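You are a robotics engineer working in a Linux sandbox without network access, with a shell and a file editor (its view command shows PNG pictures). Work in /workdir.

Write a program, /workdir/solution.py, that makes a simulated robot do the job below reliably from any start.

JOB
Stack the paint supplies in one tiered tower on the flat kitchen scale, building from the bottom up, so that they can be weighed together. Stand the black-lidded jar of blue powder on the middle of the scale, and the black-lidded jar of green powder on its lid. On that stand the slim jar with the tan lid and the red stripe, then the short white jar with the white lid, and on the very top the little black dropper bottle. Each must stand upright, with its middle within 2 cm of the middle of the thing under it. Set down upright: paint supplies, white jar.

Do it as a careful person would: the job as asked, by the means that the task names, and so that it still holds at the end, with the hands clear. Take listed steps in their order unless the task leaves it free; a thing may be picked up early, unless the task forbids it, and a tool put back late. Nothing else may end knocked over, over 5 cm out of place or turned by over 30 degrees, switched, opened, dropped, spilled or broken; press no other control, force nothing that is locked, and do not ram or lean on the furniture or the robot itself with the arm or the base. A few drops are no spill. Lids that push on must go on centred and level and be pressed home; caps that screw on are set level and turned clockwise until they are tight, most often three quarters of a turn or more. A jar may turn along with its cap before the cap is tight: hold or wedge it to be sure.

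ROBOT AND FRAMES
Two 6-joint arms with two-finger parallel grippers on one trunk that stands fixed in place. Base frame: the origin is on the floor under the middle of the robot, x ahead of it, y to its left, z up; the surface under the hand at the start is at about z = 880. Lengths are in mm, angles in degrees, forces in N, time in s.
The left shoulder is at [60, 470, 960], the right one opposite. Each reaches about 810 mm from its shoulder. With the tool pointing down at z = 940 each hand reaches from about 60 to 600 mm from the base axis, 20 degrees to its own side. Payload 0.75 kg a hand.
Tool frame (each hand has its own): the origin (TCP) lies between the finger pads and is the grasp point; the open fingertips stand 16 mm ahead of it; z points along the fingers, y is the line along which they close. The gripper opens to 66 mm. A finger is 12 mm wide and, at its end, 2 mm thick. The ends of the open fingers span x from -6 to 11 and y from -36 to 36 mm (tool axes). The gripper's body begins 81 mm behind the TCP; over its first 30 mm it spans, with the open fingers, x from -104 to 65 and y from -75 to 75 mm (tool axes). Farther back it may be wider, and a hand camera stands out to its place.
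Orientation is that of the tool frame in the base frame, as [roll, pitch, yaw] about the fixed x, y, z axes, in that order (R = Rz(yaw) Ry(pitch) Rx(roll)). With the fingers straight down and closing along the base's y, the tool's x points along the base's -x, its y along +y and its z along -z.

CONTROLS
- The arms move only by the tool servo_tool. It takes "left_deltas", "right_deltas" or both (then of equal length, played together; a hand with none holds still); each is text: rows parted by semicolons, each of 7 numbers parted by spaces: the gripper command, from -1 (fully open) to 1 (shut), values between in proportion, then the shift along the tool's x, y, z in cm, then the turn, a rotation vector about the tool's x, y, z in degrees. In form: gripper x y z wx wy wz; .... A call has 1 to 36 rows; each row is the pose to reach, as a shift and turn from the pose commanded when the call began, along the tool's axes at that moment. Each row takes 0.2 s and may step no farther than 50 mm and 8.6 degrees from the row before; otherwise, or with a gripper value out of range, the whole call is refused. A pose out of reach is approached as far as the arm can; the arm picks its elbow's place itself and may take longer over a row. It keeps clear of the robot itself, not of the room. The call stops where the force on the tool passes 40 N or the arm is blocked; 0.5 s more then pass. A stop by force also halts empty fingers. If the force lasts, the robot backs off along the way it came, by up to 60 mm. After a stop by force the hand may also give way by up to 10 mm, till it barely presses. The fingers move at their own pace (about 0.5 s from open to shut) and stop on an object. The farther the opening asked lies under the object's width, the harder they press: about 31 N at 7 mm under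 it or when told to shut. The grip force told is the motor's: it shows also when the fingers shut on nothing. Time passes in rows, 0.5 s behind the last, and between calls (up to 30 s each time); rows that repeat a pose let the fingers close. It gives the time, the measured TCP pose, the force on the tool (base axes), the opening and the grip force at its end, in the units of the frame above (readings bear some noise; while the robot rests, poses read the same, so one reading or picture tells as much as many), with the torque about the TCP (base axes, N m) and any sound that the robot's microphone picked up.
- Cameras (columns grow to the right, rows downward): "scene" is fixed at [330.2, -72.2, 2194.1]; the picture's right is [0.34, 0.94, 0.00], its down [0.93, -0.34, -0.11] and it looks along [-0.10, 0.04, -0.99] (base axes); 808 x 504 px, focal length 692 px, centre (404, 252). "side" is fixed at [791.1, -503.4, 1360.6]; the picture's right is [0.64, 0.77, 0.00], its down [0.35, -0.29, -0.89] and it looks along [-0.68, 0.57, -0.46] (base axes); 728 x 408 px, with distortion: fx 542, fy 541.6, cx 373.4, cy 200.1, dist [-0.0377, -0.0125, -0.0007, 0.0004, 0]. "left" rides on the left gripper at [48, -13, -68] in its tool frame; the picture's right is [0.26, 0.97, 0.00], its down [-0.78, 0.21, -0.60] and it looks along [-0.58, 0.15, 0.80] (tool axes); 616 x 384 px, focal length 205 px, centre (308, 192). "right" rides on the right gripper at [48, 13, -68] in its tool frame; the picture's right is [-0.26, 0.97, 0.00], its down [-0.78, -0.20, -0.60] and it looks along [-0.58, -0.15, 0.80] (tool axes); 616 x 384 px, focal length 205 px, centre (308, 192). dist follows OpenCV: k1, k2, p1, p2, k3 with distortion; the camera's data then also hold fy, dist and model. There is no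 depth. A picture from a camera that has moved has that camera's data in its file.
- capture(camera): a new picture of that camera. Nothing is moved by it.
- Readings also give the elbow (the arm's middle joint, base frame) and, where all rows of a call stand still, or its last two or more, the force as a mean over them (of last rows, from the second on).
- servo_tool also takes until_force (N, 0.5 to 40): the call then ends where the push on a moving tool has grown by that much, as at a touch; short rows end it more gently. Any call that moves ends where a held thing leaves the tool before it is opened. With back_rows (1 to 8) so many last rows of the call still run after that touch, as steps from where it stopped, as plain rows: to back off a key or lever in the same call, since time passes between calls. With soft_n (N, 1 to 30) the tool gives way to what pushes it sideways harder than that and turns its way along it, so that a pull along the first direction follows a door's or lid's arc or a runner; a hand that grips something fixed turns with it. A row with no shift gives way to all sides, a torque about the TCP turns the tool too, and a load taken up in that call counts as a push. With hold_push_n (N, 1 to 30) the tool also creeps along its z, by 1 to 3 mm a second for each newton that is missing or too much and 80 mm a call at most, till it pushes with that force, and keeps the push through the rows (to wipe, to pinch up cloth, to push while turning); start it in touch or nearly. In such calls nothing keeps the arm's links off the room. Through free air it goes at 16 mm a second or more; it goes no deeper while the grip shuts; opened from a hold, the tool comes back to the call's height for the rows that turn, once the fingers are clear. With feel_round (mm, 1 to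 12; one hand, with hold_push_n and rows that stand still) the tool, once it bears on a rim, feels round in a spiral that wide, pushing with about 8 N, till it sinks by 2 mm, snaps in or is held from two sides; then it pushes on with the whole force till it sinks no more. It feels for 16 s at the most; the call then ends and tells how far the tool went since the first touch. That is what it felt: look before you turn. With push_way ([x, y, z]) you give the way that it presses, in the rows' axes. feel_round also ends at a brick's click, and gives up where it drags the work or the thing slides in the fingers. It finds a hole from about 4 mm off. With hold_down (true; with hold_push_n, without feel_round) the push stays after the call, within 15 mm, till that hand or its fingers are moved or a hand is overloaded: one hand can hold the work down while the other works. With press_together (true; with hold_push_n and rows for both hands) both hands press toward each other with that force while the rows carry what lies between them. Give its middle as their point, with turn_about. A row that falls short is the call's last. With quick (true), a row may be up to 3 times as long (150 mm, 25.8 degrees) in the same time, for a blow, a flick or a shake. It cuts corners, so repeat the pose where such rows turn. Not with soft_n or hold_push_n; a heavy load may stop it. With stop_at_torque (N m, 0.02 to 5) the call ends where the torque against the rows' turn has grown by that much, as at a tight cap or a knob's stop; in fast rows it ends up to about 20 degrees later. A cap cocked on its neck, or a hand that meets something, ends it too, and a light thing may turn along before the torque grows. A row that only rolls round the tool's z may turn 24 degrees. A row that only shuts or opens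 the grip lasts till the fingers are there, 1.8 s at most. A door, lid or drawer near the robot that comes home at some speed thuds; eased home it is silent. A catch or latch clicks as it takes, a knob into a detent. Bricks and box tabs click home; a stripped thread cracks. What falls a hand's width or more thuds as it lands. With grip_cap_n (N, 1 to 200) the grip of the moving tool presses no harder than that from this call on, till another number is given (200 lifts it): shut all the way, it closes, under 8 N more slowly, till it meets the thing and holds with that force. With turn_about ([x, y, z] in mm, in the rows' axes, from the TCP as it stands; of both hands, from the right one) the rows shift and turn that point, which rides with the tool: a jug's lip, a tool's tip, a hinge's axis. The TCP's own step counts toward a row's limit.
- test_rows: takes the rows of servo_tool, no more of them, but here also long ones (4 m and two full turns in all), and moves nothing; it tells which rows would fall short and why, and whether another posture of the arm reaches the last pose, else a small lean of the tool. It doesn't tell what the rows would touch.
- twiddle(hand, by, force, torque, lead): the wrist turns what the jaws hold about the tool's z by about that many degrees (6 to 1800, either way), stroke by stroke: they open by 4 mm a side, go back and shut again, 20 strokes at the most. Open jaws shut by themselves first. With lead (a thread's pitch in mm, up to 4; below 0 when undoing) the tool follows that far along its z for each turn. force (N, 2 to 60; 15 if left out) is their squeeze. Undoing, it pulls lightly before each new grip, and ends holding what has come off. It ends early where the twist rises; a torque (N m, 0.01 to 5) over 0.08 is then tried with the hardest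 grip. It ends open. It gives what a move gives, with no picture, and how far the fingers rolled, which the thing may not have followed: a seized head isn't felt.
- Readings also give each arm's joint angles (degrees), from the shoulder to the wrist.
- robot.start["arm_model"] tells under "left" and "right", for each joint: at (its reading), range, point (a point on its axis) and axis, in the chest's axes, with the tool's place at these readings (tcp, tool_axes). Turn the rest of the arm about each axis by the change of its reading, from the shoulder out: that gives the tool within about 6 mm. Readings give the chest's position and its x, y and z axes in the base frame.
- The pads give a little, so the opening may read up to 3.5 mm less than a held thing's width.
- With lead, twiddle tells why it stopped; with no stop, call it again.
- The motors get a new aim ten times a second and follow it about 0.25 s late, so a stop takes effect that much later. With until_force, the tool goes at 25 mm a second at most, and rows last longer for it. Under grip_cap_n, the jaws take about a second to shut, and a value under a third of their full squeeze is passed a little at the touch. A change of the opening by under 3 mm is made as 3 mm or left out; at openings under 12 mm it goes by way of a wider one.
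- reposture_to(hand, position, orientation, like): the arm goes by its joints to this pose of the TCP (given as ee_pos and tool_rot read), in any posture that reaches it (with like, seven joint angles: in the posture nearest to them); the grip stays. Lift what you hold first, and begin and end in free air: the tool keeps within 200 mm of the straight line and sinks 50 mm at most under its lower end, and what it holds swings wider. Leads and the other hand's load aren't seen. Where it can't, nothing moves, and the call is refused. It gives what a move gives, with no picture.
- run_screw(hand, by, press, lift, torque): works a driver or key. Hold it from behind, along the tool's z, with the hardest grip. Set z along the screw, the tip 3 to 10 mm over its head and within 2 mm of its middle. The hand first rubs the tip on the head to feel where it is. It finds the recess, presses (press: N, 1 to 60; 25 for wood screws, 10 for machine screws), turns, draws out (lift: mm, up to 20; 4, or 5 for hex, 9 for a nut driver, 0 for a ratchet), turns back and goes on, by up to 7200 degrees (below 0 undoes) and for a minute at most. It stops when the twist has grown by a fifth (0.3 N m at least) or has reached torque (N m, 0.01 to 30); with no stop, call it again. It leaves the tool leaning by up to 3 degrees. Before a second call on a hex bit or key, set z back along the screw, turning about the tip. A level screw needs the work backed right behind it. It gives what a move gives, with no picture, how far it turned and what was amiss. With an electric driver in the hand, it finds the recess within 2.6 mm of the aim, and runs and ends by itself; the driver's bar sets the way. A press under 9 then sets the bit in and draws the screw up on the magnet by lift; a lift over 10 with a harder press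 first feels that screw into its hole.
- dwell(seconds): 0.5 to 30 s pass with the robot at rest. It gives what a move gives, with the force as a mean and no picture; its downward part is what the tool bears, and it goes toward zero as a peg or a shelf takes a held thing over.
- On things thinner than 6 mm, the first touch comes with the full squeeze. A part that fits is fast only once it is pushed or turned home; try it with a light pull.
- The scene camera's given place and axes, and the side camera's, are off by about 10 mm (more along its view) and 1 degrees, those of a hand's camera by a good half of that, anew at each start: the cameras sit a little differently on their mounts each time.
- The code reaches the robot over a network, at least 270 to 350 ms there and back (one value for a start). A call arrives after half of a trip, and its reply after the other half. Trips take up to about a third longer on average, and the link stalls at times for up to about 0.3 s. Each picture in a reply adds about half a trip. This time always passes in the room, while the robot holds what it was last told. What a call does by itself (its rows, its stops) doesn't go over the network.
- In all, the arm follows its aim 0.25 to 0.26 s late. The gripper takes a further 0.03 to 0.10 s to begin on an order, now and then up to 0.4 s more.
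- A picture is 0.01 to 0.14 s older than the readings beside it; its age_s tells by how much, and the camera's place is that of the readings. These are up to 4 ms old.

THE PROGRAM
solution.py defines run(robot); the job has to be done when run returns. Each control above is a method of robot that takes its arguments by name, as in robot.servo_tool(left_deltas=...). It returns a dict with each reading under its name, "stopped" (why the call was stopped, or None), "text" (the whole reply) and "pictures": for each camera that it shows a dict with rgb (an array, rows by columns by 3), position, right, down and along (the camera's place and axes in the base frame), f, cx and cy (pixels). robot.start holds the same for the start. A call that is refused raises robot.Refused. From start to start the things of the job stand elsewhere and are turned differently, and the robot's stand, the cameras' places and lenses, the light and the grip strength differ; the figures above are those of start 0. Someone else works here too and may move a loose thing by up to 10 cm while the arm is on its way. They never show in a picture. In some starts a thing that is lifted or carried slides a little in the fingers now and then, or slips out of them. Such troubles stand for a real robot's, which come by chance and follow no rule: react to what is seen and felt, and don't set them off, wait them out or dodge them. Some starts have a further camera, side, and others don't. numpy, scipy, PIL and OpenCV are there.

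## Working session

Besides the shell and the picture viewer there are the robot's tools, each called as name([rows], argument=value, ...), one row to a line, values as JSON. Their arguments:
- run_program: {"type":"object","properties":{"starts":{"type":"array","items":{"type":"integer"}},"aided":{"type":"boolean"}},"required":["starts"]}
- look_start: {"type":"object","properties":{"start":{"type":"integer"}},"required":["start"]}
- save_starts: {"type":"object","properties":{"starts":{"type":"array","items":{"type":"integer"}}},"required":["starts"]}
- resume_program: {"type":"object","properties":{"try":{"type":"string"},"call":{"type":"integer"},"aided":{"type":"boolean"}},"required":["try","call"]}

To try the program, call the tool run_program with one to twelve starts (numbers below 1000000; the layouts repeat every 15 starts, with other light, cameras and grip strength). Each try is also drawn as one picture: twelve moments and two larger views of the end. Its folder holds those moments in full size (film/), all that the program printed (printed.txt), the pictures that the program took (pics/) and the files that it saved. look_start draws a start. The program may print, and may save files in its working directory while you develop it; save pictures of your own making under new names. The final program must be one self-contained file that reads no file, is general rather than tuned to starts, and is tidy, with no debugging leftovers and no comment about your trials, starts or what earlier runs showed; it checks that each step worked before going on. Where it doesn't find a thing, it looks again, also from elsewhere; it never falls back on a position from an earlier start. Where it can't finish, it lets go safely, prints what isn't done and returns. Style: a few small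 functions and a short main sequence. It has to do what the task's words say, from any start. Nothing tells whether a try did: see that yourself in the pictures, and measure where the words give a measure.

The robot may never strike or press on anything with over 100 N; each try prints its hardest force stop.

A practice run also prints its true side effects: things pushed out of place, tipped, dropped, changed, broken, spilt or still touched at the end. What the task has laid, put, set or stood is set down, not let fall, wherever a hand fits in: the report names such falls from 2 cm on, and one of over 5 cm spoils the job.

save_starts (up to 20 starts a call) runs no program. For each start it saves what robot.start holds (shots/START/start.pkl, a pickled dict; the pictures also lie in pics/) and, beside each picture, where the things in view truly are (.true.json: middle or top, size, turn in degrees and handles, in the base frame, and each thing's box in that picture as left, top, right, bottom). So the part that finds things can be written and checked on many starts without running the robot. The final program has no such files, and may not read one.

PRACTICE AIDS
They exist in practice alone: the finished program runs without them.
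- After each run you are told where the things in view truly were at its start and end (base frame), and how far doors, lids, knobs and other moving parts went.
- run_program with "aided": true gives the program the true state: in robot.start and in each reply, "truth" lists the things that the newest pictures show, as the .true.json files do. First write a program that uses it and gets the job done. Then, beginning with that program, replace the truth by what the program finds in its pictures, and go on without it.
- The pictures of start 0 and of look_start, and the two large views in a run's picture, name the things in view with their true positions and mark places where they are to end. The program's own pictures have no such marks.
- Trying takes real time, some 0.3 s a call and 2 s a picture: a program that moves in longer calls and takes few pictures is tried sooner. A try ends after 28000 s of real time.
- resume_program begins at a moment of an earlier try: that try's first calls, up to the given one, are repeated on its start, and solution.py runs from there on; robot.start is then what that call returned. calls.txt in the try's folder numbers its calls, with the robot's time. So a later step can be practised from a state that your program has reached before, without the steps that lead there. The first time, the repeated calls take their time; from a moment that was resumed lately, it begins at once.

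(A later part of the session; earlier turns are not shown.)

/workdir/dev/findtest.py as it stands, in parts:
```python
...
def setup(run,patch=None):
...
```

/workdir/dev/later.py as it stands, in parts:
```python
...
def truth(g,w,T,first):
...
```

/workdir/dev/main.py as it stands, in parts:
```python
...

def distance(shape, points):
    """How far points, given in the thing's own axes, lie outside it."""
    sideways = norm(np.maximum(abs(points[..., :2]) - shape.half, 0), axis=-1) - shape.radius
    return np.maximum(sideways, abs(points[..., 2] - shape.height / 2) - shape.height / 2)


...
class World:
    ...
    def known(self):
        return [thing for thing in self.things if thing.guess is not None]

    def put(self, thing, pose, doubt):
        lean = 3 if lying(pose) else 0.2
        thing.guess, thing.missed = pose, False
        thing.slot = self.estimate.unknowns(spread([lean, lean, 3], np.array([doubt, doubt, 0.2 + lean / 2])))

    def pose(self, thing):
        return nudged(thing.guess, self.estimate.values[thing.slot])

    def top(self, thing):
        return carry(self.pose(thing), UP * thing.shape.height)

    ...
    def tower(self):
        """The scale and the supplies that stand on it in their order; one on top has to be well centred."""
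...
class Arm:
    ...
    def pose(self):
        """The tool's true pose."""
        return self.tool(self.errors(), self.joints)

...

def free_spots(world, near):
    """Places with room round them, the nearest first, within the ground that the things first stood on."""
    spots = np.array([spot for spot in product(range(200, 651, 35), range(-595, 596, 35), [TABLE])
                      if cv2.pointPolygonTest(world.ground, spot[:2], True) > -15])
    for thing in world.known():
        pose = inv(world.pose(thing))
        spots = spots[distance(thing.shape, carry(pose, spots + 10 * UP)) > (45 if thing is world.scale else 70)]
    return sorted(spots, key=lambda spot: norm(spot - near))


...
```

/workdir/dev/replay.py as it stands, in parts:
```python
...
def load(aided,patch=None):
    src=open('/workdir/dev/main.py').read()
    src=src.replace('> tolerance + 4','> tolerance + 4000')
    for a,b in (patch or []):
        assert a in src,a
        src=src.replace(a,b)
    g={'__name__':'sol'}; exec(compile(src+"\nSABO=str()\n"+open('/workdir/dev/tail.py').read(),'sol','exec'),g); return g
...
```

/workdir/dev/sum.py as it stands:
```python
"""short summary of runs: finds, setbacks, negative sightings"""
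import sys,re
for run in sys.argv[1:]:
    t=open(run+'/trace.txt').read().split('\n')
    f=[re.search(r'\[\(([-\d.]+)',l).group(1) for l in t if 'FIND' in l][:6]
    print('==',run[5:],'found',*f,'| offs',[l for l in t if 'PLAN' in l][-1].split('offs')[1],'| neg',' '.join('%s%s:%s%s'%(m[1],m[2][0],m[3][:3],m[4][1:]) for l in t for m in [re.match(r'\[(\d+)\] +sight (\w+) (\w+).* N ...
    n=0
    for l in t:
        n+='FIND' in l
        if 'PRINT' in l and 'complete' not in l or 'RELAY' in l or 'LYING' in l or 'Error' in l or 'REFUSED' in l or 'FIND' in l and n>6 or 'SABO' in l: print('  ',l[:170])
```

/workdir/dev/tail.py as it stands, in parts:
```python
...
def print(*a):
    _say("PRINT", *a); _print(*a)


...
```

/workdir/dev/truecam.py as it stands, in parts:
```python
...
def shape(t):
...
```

run_program(starts=[38,39,40,41,42,43], aided=true)

```text
start 38: the program ran to its end; ended at 309 s after 181 calls; force stops 0; side effects: none; picture: runs/021_start38/film.png
truly, at the start (base frame, mm): powder paint jar middle [276.0, 233.0, 923.0], turned -40.0 degrees; kitchen scale middle [380.0, 0.0, 889.0], turned -90.0 degrees; powder paint jar middle [469.0, -228.0, 923.0], turned -15.0 degrees; lid middle [276.0, 233.0, 962.0], turned -40.0 degrees; pigment jar middle [401.0, -148.0, 921.0], turned -152.0 degrees; lid middle [469.0, -228.0, 962.0], turned -15.0 degrees; glitter jar middle [460.0, 170.0, 897.0], turned -90.0 degrees; lid middle [401.0, -148.0, 962.0], turned -152.0 degrees; scent dropper middle [400.0, 280.0, 902.0], turned -90.0 degrees; lid middle [460.0, 170.0, 913.0], turned -90.0 degrees; kitchen scale tare button middle [294.0, -55.0, 899.0], slid to -0.0 (shut 0.0, open 2.0); dropper cap middle [400.0,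 280.0, 928.0], turned -90.0 degrees; gas valve knob middle [611.0, -232.0, 1076.0], turned to 90.0 degrees (shut 0.0, open 180.0); igniter button middle [612.0, -269.0, 1096.0], slid to -0.0 (shut 0.0, open 5.0); gas torch middle [619.0, -262.0, 1109.0], turned -75.0 degrees; locking forceps middle [544.0, 42.0, 886.0], turned -76.0 degrees
truly, at the end (base frame, mm): powder paint jar middle [382.0, -2.0, 941.0], turned -44.0 degrees; kitchen scale middle [380.0, 0.0, 889.0], turned -90.0 degrees; powder paint jar middle [382.0, -3.0, 1030.0], turned 10.0 degrees; lid middle [382.0, -2.0, 980.0], turned -44.0 degrees; pigment jar middle [384.0, -5.0, 1118.0], turned -140.0 degrees; lid middle [381.0, -3.0, 1069.0], turned 10.0 degrees; glitter jar middle [384.0, -6.0, 1180.0], turned -112.0 degrees; lid middle [384.0, -5.0, 1159.0], turned -140.0 degrees; scent dropper middle [383.0, -5.0, 1223.0], turned -117.0 degrees; lid middle [384.0, -6.0, 1196.0], turned -112.0 degrees; kitchen scale tare button middle [294.0, -55.0, 899.0], slid to -0.0 (shut 0.0, open 2.0); bead string middle [535.0, 335.0, 896.0], turned -89.0 degrees; bead string middle [536.0, 344.0, 896.0], turned -89.0 degrees; skirt collar pack middle [535.0, 396.0, 897.0], turned -89.0 degrees; dropper cap middle [383.0, -5.0, 1249.0], turned -117.0 degrees; bead string middle [537.0, 349.0, 888.0], turned -89.0 degrees
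truly, parts that move: kitchen scale tare button slides from 0 (shut) to 2 (open) mm: -0 at the start, -0 to -0 on the way, -0 at the end; gas valve knob turns from 0 (shut) to 180 (open) degrees: 90 at the start, 90 to 90 on the way, 90 at the end; igniter button slides from 0 (shut) to 5 (open) mm: -0 at the start, -0 to -0 on the way, -0 at the end; forceps ring handle turns from 0 (shut) to 24 (open) degrees: 0 at the start, 0 to 0 on the way, 0 at the end; powder box latch turns from 0 (shut) to 115 (open) degrees: 115 at the start, 115 to 115 on the way, 115 at the end; bead box lid turns from 0 (shut) to 110 (open) degrees: -0 at the start, -0 to -0 on the way, -0 at the end; microwave door turns from 0 (shut) to 100 (open) degrees: 0 at the start, 0 to 0 on the way, 0 at the end
The tower is complete.

start 39: the program ran to its end; ended at 344 s after 174 calls; force stops 0; side effects: none; picture: runs/021_start39/film.png
truly, at the start (base frame, mm): powder paint jar middle [271.0, 255.0, 923.0], turned -73.0 degrees; kitchen scale middle [374.0, -78.0, 889.0], turned 89.0 degrees; powder paint jar middle [479.0, -251.0, 923.0], turned 157.0 degrees; lid middle [271.0, 255.0, 962.0], turned -73.0 degrees; pigment jar middle [318.0, -290.0, 921.0], turned -91.0 degrees; lid middle [479.0, -251.0, 962.0], turned 157.0 degrees; glitter jar middle [460.0, 120.0, 897.0], turned -90.0 degrees; lid middle [318.0, -290.0, 962.0], turned -91.0 degrees; scent dropper middle [400.0, 230.0, 902.0], turned -90.0 degrees; lid middle [460.0, 120.0, 913.0], turned -90.0 degrees; dropper cap middle [400.0, 230.0, 928.0], turned -90.0 degrees; kitchen scale tare button middle [461.0, -25.0, 899.0], slid to -0.0 (shut 0.0, open 2.0); locking forceps middle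 [544.0, -8.0, 886.0], turned -76.0 degrees; gas valve knob middle [610.0, -282.0, 1076.0], turned to 90.0 degrees (shut 0.0, open 180.0); forceps ring handle middle [556.0, 13.0, 885.0], turned to 0.0 degrees (shut 0.0, open 24.0); igniter button middle [612.0, -319.0, 1096.0], slid to -0.0 (shut 0.0, open 5.0)
truly, at the end (base frame, mm): powder paint jar middle [372.0, -71.0, 941.0], turned -81.0 degrees; kitchen scale middle [374.0, -78.0, 889.0], turned 89.0 degrees; powder paint jar middle [372.0, -70.0, 1030.0], turned -175.0 degrees; lid middle [372.0, -71.0, 980.0], turned -81.0 degrees; pigment jar middle [373.0, -71.0, 1118.0], turned -80.0 degrees; lid middle [372.0, -70.0, 1069.0], turned -175.0 degrees; glitter jar middle [370.0, -71.0, 1180.0], turned -110.0 degrees; lid middle [372.0, -71.0, 1159.0], turned -80.0 degrees; scent dropper middle [370.0, -70.0, 1223.0], turned -115.0 degrees; lid middle [370.0, -71.0, 1196.0], turned -110.0 degrees; dropper cap middle [370.0, -70.0, 1249.0], turned -115.0 degrees; skirt collar pack middle [535.0, 346.0, 897.0], turned -89.0 degrees; skirt collar pack middle [534.0, 396.0, 897.0], turned -89.0 degrees; bead string middle [536.0, 294.0, 896.0], turned -89.0 degrees; bead string middle [535.0, 285.0, 896.0], turned -89.0 degrees; bead string middle [537.0, 299.0, 888.0], turned -89.0 degrees
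truly, parts that move: kitchen scale tare button slides from 0 (shut) to 2 (open) mm: -0 at the start, -0 to -0 on the way, -0 at the end; gas valve knob turns from 0 (shut) to 180 (open) degrees: 90 at the start, 90 to 90 on the way, 90 at the end; forceps ring handle turns from 0 (shut) to 24 (open) degrees: 0 at the start, 0 to 0 on the way, 0 at the end; igniter button slides from 0 (shut) to 5 (open) mm: -0 at the start, -0 to -0 on the way, -0 at the end; bead box lid turns from 0 (shut) to 110 (open) degrees: -0 at the start, -0 to -0 on the way, -0 at the end; powder box latch turns from 0 (shut) to 115 (open) degrees: 115 at the start, 115 to 115 on the way, 115 at the end
The tower is complete.

start 40: the program ran to its end; ended at 296 s after 181 calls; force stops 0; side effects: none; picture: runs/021_start40/film.png
truly, at the start (base frame, mm): powder paint jar middle [317.0, 362.0, 923.0], turned -73.0 degrees; kitchen scale middle [290.0, 64.0, 889.0], turned -98.0 degrees; powder paint jar middle [386.0, -154.0, 923.0], turned -43.0 degrees; lid middle [317.0, 362.0, 962.0], turned -73.0 degrees; pigment jar middle [313.0, -120.0, 921.0], turned 91.0 degrees; lid middle [386.0, -154.0, 962.0], turned -44.0 degrees; glitter jar middle [460.0, 220.0, 897.0], turned -90.0 degrees; lid middle [313.0, -120.0, 962.0], turned 92.0 degrees; scent dropper middle [400.0, 330.0, 902.0], turned -90.0 degrees; lid middle [460.0, 220.0, 913.0], turned -90.0 degrees; kitchen scale tare button middle [197.0, 22.0, 899.0], slid to -0.0 (shut 0.0, open 2.0); dropper cap middle [400.0, 330.0, 928.0], turned -90.0 degrees; gas valve knob middle [611.0, -182.0, 1076.0], turned to 90.0 degrees (shut 0.0, open 180.0); igniter button middle [612.0, -219.0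, 1096.0], slid to -0.0 (shut 0.0, open 5.0); gas torch middle [619.0, -212.0, 1109.0], turned -75.0 degrees; locking forceps middle [544.0, 92.0, 886.0], turned -76.0 degrees
truly, at the end (base frame, mm): powder paint jar middle [295.0, 63.0, 941.0], turned -111.0 degrees; kitchen scale middle [290.0, 64.0, 889.0], turned -98.0 degrees; powder paint jar middle [295.0, 63.0, 1030.0], turned -41.0 degrees; lid middle [295.0, 63.0, 980.0], turned -111.0 degrees; pigment jar middle [294.0, 61.0, 1118.0], turned 104.0 degrees; lid middle [295.0, 63.0, 1069.0], turned -41.0 degrees; glitter jar middle [294.0, 61.0, 1180.0], turned -119.0 degrees; lid middle [294.0, 61.0, 1159.0], turned 104.0 degrees; scent dropper middle [293.0, 64.0, 1223.0], turned -128.0 degrees; lid middle [294.0, 61.0, 1196.0], turned -119.0 degrees; dropper cap middle [293.0, 64.0, 1249.0], turned -128.0 degrees; kitchen scale tare button middle [197.0, 22.0, 899.0], slid to -0.0 (shut 0.0, open 2.0); teaspoon middle [485.0, -470.0, 887.0], turned -82.0 degrees; bead string middle [535.0, 385.0, 896.0], turned -89.0 degrees; bead string middle [536.0, 394.0, 896.0], turned -89.0 degrees; bead string middle [535.0, 381.0, 888.0], turned -89.0 degrees
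truly, parts that move: kitchen scale tare button slides from 0 (shut) to 2 (open) mm: -0 at the start, -0 to -0 on the way, -0 at the end; gas valve knob turns from 0 (shut) to 180 (open) degrees: 90 at the start, 90 to 90 on the way, 90 at the end; igniter button slides from 0 (shut) to 5 (open) mm: -0 at the start, -0 to -0 on the way, -0 at the end; forceps ring handle turns from 0 (shut) to 24 (open) degrees: 0 at the start, 0 to 0 on the way, 0 at the end; powder box latch turns from 0 (shut) to 115 (open) degrees: 115 at the start, 115 to 115 on the way, 115 at the end
The tower is complete.

start 41: the program ran to its end; ended at 381 s after 197 calls; force stops 0; side effects: glitter jar tipped; glitter jar was dropped, not set down; picture: runs/021_start41/film.png
truly, at the start (base frame, mm): powder paint jar middle [323.0, 368.0, 923.0], turned 105.0 degrees; kitchen scale middle [380.0, 50.0, 889.0], turned -90.0 degrees; powder paint jar middle [418.0, -136.0, 923.0], turned -59.0 degrees; lid middle [323.0, 368.0, 962.0], turned 105.0 degrees; pigment jar middle [353.0, -248.0, 921.0], turned -92.0 degrees; lid middle [418.0, -136.0, 962.0], turned -59.0 degrees; glitter jar middle [460.0, 220.0, 897.0], turned -90.0 degrees; lid middle [353.0, -248.0, 962.0], turned -92.0 degrees; scent dropper middle [400.0, 330.0, 902.0], turned -90.0 degrees; lid middle [460.0, 220.0, 913.0], turned -90.0 degrees; kitchen scale tare button middle [294.0, -5.0, 899.0], slid to -0.0 (shut 0.0, open 2.0); dropper cap middle [400.0, 330.0, 928.0], turned -90.0 degrees; gas valve knob middle [611.0, -182.0, 1076.0], turned to 90.0 degrees (shut 0.0, open 180.0); locking forceps middle [544.0, 92.0, 886.0], turned -76.0 degrees; forceps ring handle middle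 [556.0, 113.0, 885.0], turned to 0.0 degrees (shut 0.0, open 24.0); igniter button middle [612.0, -219.0, 1096.0], slid to -0.0 (shut 0.0, open 5.0)
truly, at the end (base frame, mm): powder paint jar middle [383.0, 49.0, 941.0], turned 73.0 degrees; kitchen scale middle [380.0, 50.0, 889.0], turned -90.0 degrees; powder paint jar middle [382.0, 48.0, 1030.0], turned -34.0 degrees; lid middle [383.0, 49.0, 980.0], turned 73.0 degrees; pigment jar middle [381.0, 45.0, 1118.0], turned -74.0 degrees; lid middle [382.0, 48.0, 1069.0], turned -34.0 degrees; glitter jar middle [496.0, 218.0, 899.0], turned -78.0 degrees; lid middle [381.0, 45.0, 1159.0], turned -74.0 degrees; scent dropper middle [308.0, 316.0, 902.0], turned -94.0 degrees; lid middle [511.0, 222.0, 897.0], turned -78.0 degrees; dropper cap middle [308.0, 316.0, 928.0], turned -94.0 degrees; kitchen scale tare button middle [294.0, -5.0, 899.0], slid to -0.0 (shut 0.0, open 2.0); teaspoon middle [485.0, -470.0, 887.0], turned -82.0 degrees; bead string middle [535.0, 385.0, 896.0], turned -89.0 degrees; bead string middle [536.0, 394.0, 896.0], turned -89.0 degrees; bead string middle [535.0, 381.0, 888.0], turned -89.0 degrees
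truly, parts that move: kitchen scale tare button slides from 0 (shut) to 2 (open) mm: -0 at the start, -0 to -0 on the way, -0 at the end; gas valve knob turns from 0 (shut) to 180 (open) degrees: 90 at the start, 90 to 90 on the way, 90 at the end; forceps ring handle turns from 0 (shut) to 24 (open) degrees: 0 at the start, 0 to 0 on the way, 0 at the end; igniter button slides from 0 (shut) to 5 (open) mm: -0 at the start, -0 to -0 on the way, -0 at the end; powder box latch turns from 0 (shut) to 115 (open) degrees: 115 at the start, 115 to 115 on the way, 115 at the end
the white jar has slid far in the hand
the left hand's move ended early: stopped in row 1 (left hand): the held thing left the tool; the commanded pose is now the measured one
no hand can get the white jar to its place
no hand can get the white jar to its place
Not stacked: white jar, dropper bottle

start 42: the program ran to its end; ended at 333 s after 201 calls; force stops 0; side effects: none; picture: runs/021_start42/film.png
truly, at the start (base frame, mm): powder paint jar middle [387.0, 363.0, 923.0], turned -49.0 degrees; kitchen scale middle [417.0, 37.0, 889.0], turned -103.0 degrees; powder paint jar middle [494.0, -135.0, 923.0], turned 70.0 degrees; lid middle [387.0, 363.0, 962.0], turned -49.0 degrees; pigment jar middle [382.0, -164.0, 921.0], turned -92.0 degrees; lid middle [494.0, -135.0, 962.0], turned 70.0 degrees; glitter jar middle [510.0, 220.0, 897.0], turned -90.0 degrees; lid middle [382.0, -164.0, 962.0], turned -92.0 degrees; scent dropper middle [450.0, 330.0, 902.0], turned -90.0 degrees; lid middle [510.0, 220.0, 913.0], turned -90.0 degrees; dropper cap middle [450.0, 330.0, 928.0], turned -90.0 degrees; kitchen scale tare button middle [321.0, 2.0, 899.0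], slid to -0.0 (shut 0.0, open 2.0); teaspoon middle [535.0, -470.0, 887.0], turned -82.0 degrees; bead string middle [585.0, 385.0, 896.0], turned -89.0 degrees; bead string middle [586.0, 394.0, 896.0], turned -89.0 degrees; bead string middle [585.0, 381.0, 888.0], turned -89.0 degrees
truly, at the end (base frame, mm): powder paint jar middle [415.0, 35.0, 941.0], turned -75.0 degrees; kitchen scale middle [417.0, 37.0, 889.0], turned -103.0 degrees; powder paint jar middle [418.0, 35.0, 1030.0], turned 87.0 degrees; lid middle [415.0, 35.0, 980.0], turned -75.0 degrees; pigment jar middle [418.0, 32.0, 1118.0], turned -80.0 degrees; lid middle [418.0, 35.0, 1069.0], turned 87.0 degrees; glitter jar middle [417.0, 31.0, 1180.0], turned -112.0 degrees; lid middle [418.0, 32.0, 1159.0], turned -80.0 degrees; scent dropper middle [415.0, 35.0, 1223.0], turned -122.0 degrees; lid middle [417.0, 31.0, 1196.0], turned -112.0 degrees; dropper cap middle [415.0, 34.0, 1249.0], turned -122.0 degrees; kitchen scale tare button middle [321.0, 2.0, 899.0], slid to -0.0 (shut 0.0, open 2.0)
truly, parts that move: kitchen scale tare button slides from 0 (shut) to 2 (open) mm: -0 at the start, -0 to -0 on the way, -0 at the end; forceps ring handle turns from 0 (shut) to 24 (open) degrees: 0 at the start, 0 to 0 on the way, 0 at the end; powder box latch turns from 0 (shut) to 115 (open) degrees: 115 at the start, 115 to 115 on the way, 115 at the end; gas valve knob turns from 0 (shut) to 180 (open) degrees: 90 at the start, 90 to 90 on the way, 90 at the end; igniter button slides from 0 (shut) to 5 (open) mm: -0 at the start, -0 to -0 on the way, -0 at the end
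The tower is complete.

start 43: the program ran to its end; ended at 286 s after 183 calls; force stops 0; side effects: none; picture: runs/021_start43/film.png
truly, at the start (base frame, mm): powder paint jar middle [331.0, 239.0, 923.0], turned 35.0 degrees; kitchen scale middle [341.0, -37.0, 889.0], turned 89.0 degrees; powder paint jar middle [383.0, -187.0, 923.0], turned 9.0 degrees; lid middle [331.0, 239.0, 962.0], turned 35.0 degrees; pigment jar middle [335.0, -270.0, 921.0], turned 171.0 degrees; lid middle [383.0, -187.0, 962.0], turned 9.0 degrees; glitter jar middle [460.0, 170.0, 897.0], turned -90.0 degrees; lid middle [335.0, -270.0, 962.0], turned 171.0 degrees; scent dropper middle [400.0, 280.0, 902.0], turned -90.0 degrees; lid middle [460.0, 170.0, 913.0], turned -90.0 degrees; dropper cap middle [400.0, 280.0, 928.0], turned -90.0 degrees; kitchen scale tare button middle [428.0, 16.0, 899.0], slid to -0.0 (shut 0.0, open 2.0); locking forceps middle [544.0, 42.0, 886.0], turned -76.0 degrees; bead string middle [535.0, 335.0, 896.0], turned -89.0 degrees; gas valve knob middle [611.0, -232.0, 1076.0], turned to 90.0 degrees (shut 0.0, open 180.0); forceps ring handle middle [556.0, 63.0, 885.0], turned to 0.0 degrees (shut 0.0, open 24.0)
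truly, at the end (base frame, mm): powder paint jar middle [339.0, -38.0, 941.0], turned 14.0 degrees; kitchen scale middle [341.0, -37.0, 889.0], turned 89.0 degrees; powder paint jar middle [340.0, -40.0, 1030.0], turned 27.0 degrees; lid middle [339.0, -38.0, 980.0], turned 14.0 degrees; pigment jar middle [338.0, -42.0, 1118.0], turned -168.0 degrees; lid middle [340.0, -40.0, 1069.0], turned 27.0 degrees; glitter jar middle [338.0, -41.0, 1180.0], turned -115.0 degrees; lid middle [338.0, -42.0, 1159.0], turned -168.0 degrees; scent dropper middle [336.0, -36.0, 1223.0], turned -121.0 degrees; lid middle [338.0, -41.0, 1196.0], turned -115.0 degrees; dropper cap middle [336.0, -36.0, 1249.0], turned -121.0 degrees; bead string middle [535.0, 335.0, 896.0], turned -89.0 degrees; bead string middle [536.0, 344.0, 896.0], turned -89.0 degrees; skirt collar pack middle [535.0, 396.0, 897.0], turned -89.0 degrees; bead string middle [535.0, 331.0, 888.0], turned -89.0 degrees; bead string middle [537.0, 349.0, 888.0], turned -89.0 degrees
truly, parts that move: kitchen scale tare button slides from 0 (shut) to 2 (open) mm: -0 at the start, -0 to -0 on the way, -0 at the end; gas valve knob turns from 0 (shut) to 180 (open) degrees: 90 at the start, 90 to 90 on the way, 90 at the end; forceps ring handle turns from 0 (shut) to 24 (open) degrees: 0 at the start, 0 to 0 on the way, 0 at the end; igniter button slides from 0 (shut) to 5 (open) mm: -0 at the start, -0 to -0 on the way, -0 at the end; powder box latch turns from 0 (shut) to 115 (open) degrees: 115 at the start, 115 to 115 on the way, 115 at the end
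The tower is complete.
```

```bash
cd /workdir; python dev/sum.py runs/021_start3[89] runs/021_start42 | cut -c1-170; t=runs/021_start41/trace.txt; n=$(grep -n "PLAN white" $t | head -1 | cut -d: -f1); tail -n +$n $t | sed -n '/grip 1/,$p' | grep -v "sight\|swing" | cut -c1-165 | grep -v "glide\|hold dropper" | head -20;  tail -n +$n $t | sed -n '/grip 1/,$p' | grep "glide" | head -3
```

```text
[117]   grip 1 33.8
[118]   hold white j open=33.8 s=0.66 foot [455.8 224.2 880.4] in [17.5  0.  17.2] lean [-0.2  0. ] err [-2.2  6.2  0.4] tilt 0
[120]   hold white j open=34.6 s=0.16 foot [454.  220.4 971. ] in [30.5  0.2 30.4] lean [0.1 0.4] err [-39.   -4.6  93. ] tilt 92
[120] PRINT the white jar has slid far in the hand
[121] stopped stopped in row 1 (left hand): the held thing left the tool; the comman
[121] PRINT the left hand's move ended early: stopped in row 1 (left hand): the held thing left the tool; the commanded pose is now the measured one
[124]   grip -1 65.7
[127]   grip -1 65.7
[131] FIND kitchen scale err [-3.7  2.6  0. ] tilt 0 1 []
[131] FIND white jar NOT 33 [(0.1, 0, 'L', [477, 218, 899]), (0.02, 0, '', [505, 222, 880]), (-0.04, 0, 'L', [524, 228, 899])]
[136] FIND kitchen scale err [-3.7  2.5  0.1] tilt 0 1 []
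[136] FIND white jar NOT 33 [(0.05, 0, 'L', [477, 218, 900]), (0.03, 1, 'L', [511, 226, 900]), (-0.03, 1, 'L', [481, 239, 900])]
[141] FIND kitchen scale err [-3.5  2.1  0.1] tilt 0 1 []
[141] FIND white jar NOT 33 [(0.04, 1, 'L', [510, 218, 899]), (-0.01, 0, 'L', [477, 217, 899]), (-0.07, 0, 'L', [524, 227, 899])]
[146] FIND kitchen scale err [-3.5  1.9  0.1] tilt 0 1 []
[146] FIND white jar err [13.4  1.4 23.7] tilt 94 34 [(0.12, 1, 'L', [508, 225, 900]), (-0.02, 1, 'L', [479, 238, 899]), (-0.06, 1, '', [493, 233, 880])]
[146] PLAN dropper bottle left cost 8.0 height 31 tilt 45 q [ 22.3  -8.9 144.6   0.7  -0.5  -0.5] spot [305. 315. 880.] RELAY  offs [3.5 1.6 4.7]
[158]   grip 1 18.6
[175]   grip -1 65.7
[181] FIND kitchen scale err [-3.   1.1  0.1] tilt 0 1 []
[119]   glide [  0.    0.  109.7] left [-0.2  3.9  1.7] [ 0.2 -0.   0.6] q [-0.4 22.2 -2.3] F [2.5, -1.1, -9.1]
[122]   glide [-56.2   0.3  76.9] left [ 2.8  1.3 -7. ] [ 0.3  1.5 -0.1] q [ 0.1 36.9 -2.5] F [1.8, -3.7, -8.8]
[149]   glide [ 20.9   2.4 -50.4] left [ 1.8  0.5 -1.6] [ 0.1 -0.2  0.2] q [-1.  17.2 -1.4] F [-1.5, 0.3, 8.0]Traceback (most recent call last):
  File "/workdir/dev/sum.py", line 5, in <module>
    f=[re.search(r'\[\(([-\d.]+)',l).group(1) for l in t if 'FIND' in l][:6]
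       ^^^^^^^^^^^^^^^^^^^^^^^^^^^^^^^^^^^
AttributeError: 'NoneType' object has no attribute 'group'
```

```bash
cd /workdir; export OMP_NUM_THREADS=1 OPENBLAS_NUM_THREADS=1; sed -i "s/f=\[re.search(r'\\\\\[\\\\((\[-\\\\d.\]+)',l).group(1) for l in t if 'FIND' in l\]\[:6\]/XX/" dev/sum.py; python - <<'E'
s=open('dev/sum.py').read()
s=s.replace("t=open(run+'/trace.txt').read().split('\\n')","t=[l for l in open(run+'/trace.txt').read().split('\\n') if not l.endswith(' 1 []')]")
open('dev/sum.py','w').write(s)
E
grep -n "XX" dev/sum.py; cat > dev/lyingplan.py <<'E'
"""planning for fallen things: cost per heading (lid direction, 30 degree steps)"""
import os,sys,time,numpy as np; sys.path.insert(0,'/workdir/dev')
import findtest as F, later as Lt
from scipy.spatial.transform import Rotation as Ro
rng=np.random.default_rng(1); tot=bad=0
for run in sys.argv[1:]:
    g,w,o,hands,T=F.setup('runs/'+run,Lt.PATCH); P,_=Lt.truth(g,w,T,None); s=''
    for th,p in P.items(): w.put(th,p,2)
    w.ground=g['cv2'].convexHull(np.float32([w.pose(t)[:2,3] for t in w.known()])); under=w.scale
    for th in w.supplies:
        goal=w.top(under); s+=' '+th.name[:2]+':'
        for a in range(0,360,30):
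            for _ in range(50):
                mid=P[th][:3,3]+np.r_[rng.uniform(-35,35,2),0]; p=g['upright'](mid,np.radians(a))@g['stances'](th.shape,True)[0]
                pts=np.vstack([g['carry'](p,q.points) for q in th.shape.parts])
                if all(g['distance'](t.shape,g['carry'](np.linalg.inv(w.pose(t)),pts)).min()>2 for t in w.things if t is not th): break
            w.put(th,p,2); pl=g['choose'](w,hands,th,p,goal); c=pl.cost
            if c==np.inf:
                sp=g['free_spots'](w,(150,0,880))[:4]; c2=min(g['choose'](w,hands,th,p,x).cost for x in sp); ch='r' if c2<np.inf else None
                if not ch:
                    keep={t:t.guess for t in w.supplies if t is not th and t not in w.tower()}
                    for t in keep: t.guess=None
                    ch='c' if g['choose'](w,hands,th,p,goal).cost<np.inf else 'X'
                    for t in keep: t.guess=keep[t]
            else: ch='.' if c<24 else 'o'
            s+=ch; tot+=1; bad+=ch=='X'
        w.put(th,g['upright'](goal),1); under=th
    print(run[4:],s,flush=True)
print(bad,'of',tot)
E
time (python dev/lyingplan.py 021_start41 021_start39 > /tmp/o1 & python dev/lyingplan.py 021_start42 019_start37; wait); cat /tmp/o1; python -c "
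import pickle; L=pickle.load(open('runs/021_start41/log.pkl','rb')); print(L[0][2]['arm_model']['left']['range'])"
```

```text
5:    XX
start42  bl:............ gr:XXXXc.cc...X sl:.XX......... wh:XXX..X....XX dr:............
start37  bl:...........X gr:.......c.... sl:.......X.... wh:XXX.oX..XXXX dr:...........X
24 of 120
start41  bl:............ gr:XXX......... sl:............ wh:XX...X..XXXX dr:............
start39  bl:............ gr:.X.....X.... sl:............ wh:XX.oo...XXXX dr:...........X
19 of 120
[[-175.0, 175.0], [-104.0, 70.0], [0.0, 0.0], [2.0, 178.0], [-175.0, 175.0], [-105.0, 126.0], [-175.0, 175.0]]
real	1m52.370s
user	3m42.962s
sys	0m0.334s
```

```bash
cd /workdir; export OMP_NUM_THREADS=1 OPENBLAS_NUM_THREADS=1; python - <<'E'
s=open('dev/sum.py').read()
s=s.replace("    XX\n","    f=[re.search(r'\\[\\(([-\\d.]+)',l).group(1) for l in t if 'FIND' in l][:6]\n")
open('dev/sum.py','w').write(s)
E
python dev/sum.py runs/021_start3[89] runs/021_start42 | cut -c1-170
export PATCH='[("range(15, 65, 5), range(-60, 61, 10)","range(-25 if lying(pose) else 15, 65, 5), range(-60, 61, 10)")]'; time (python dev/lyingplan.py 021_start41 021_start39 > /tmp/o1 & python dev/lyingplan.py 021_start42 019_start37; wait); cat /tmp/o1
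```

```text
== 021_start38 found 0.99 0.74 1.28 1.31 0.44 0.9 | offs  [3.  1.1 4.1 1.9] | neg 180l:whi.30
== 021_start39 found 1.16 0.93 0.98 0.76 0.47 0.88 | offs  [6.  1.2 0.9 2.4] | neg 37s:kit.28 71s:kit.28 105s:kit.28 142s:kit.28 173s:kit.27
   [37] FIND kitchen scale err [ 0.7  1.9 -0. ] tilt 0 16 [(0.23, 1, '', [373, -78, 880]), (0.22, 2, '', [375, -75, 880]), (0.18, 2, '', [374, -87, 880])]
   [71] FIND kitchen scale err [0.3 1.1 0. ] tilt 0 16 [(0.24, 1, '', [373, -80, 880]), (0.23, 2, '', [375, -76, 880]), (0.22, 2, '', [368, -89, 880])]
   [105] FIND kitchen scale err [ 0.4  0.9 -0.1] tilt 0 16 [(0.29, 1, '', [366, -78, 880]), (0.26, 2, '', [368, -76, 880]), (-0.13, 2, '', [306, -77, 880])]
   [142] FIND kitchen scale err [ 0.6  0.7 -0.1] tilt 0 16 [(0.25, 1, '', [373, -76, 880]), (0.22, 2, '', [369, -76, 880]), (0.21, 2, '', [369, -89, 880])]
   [173] FIND kitchen scale err [ 0.9  0.6 -0.1] tilt 0 16 [(0.23, 2, '', [370, -76, 880]), (0.23, 1, '', [365, -80, 880]), (0.19, 2, '', [376, -90, 880])]
== 021_start42 found 1.1 0.92 1.19 0.81 0.69 0.2 | offs  [2.4 2.7 2.7 0.9] | neg 164l:whi.27 200l:whi.28
   [10] FIND dropper bottle NOT 18 [(0.22, 0, '', [452, 331, 880]), (-0.2, 0, '', [707, -127, 880]), (-0.22, 2, '', [666, -246, 880])]
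   [15] FIND dropper bottle err [ 1.5  0.2 -0. ] tilt 0 22 [(0.22, 0, '', [452, 332, 880]), (-0.21, 0, '', [707, -126, 880]), (-0.7, 1, '', [201, 91, 880])]
start42  bl:............ gr:o......c.... sl:............ wh:..X..X...... dr:............
start37  bl:............ gr:............ sl:.......X.... wh:oXX.oX..Xoo. dr:............
7 of 120
start41  bl:............ gr:............ sl:............ wh:.....X...... dr:............
start39  bl:............ gr:.......X.... sl:............ wh:........X... dr:............
3 of 120
real	2m23.372s
user	4m44.296s
sys	0m0.312s
```

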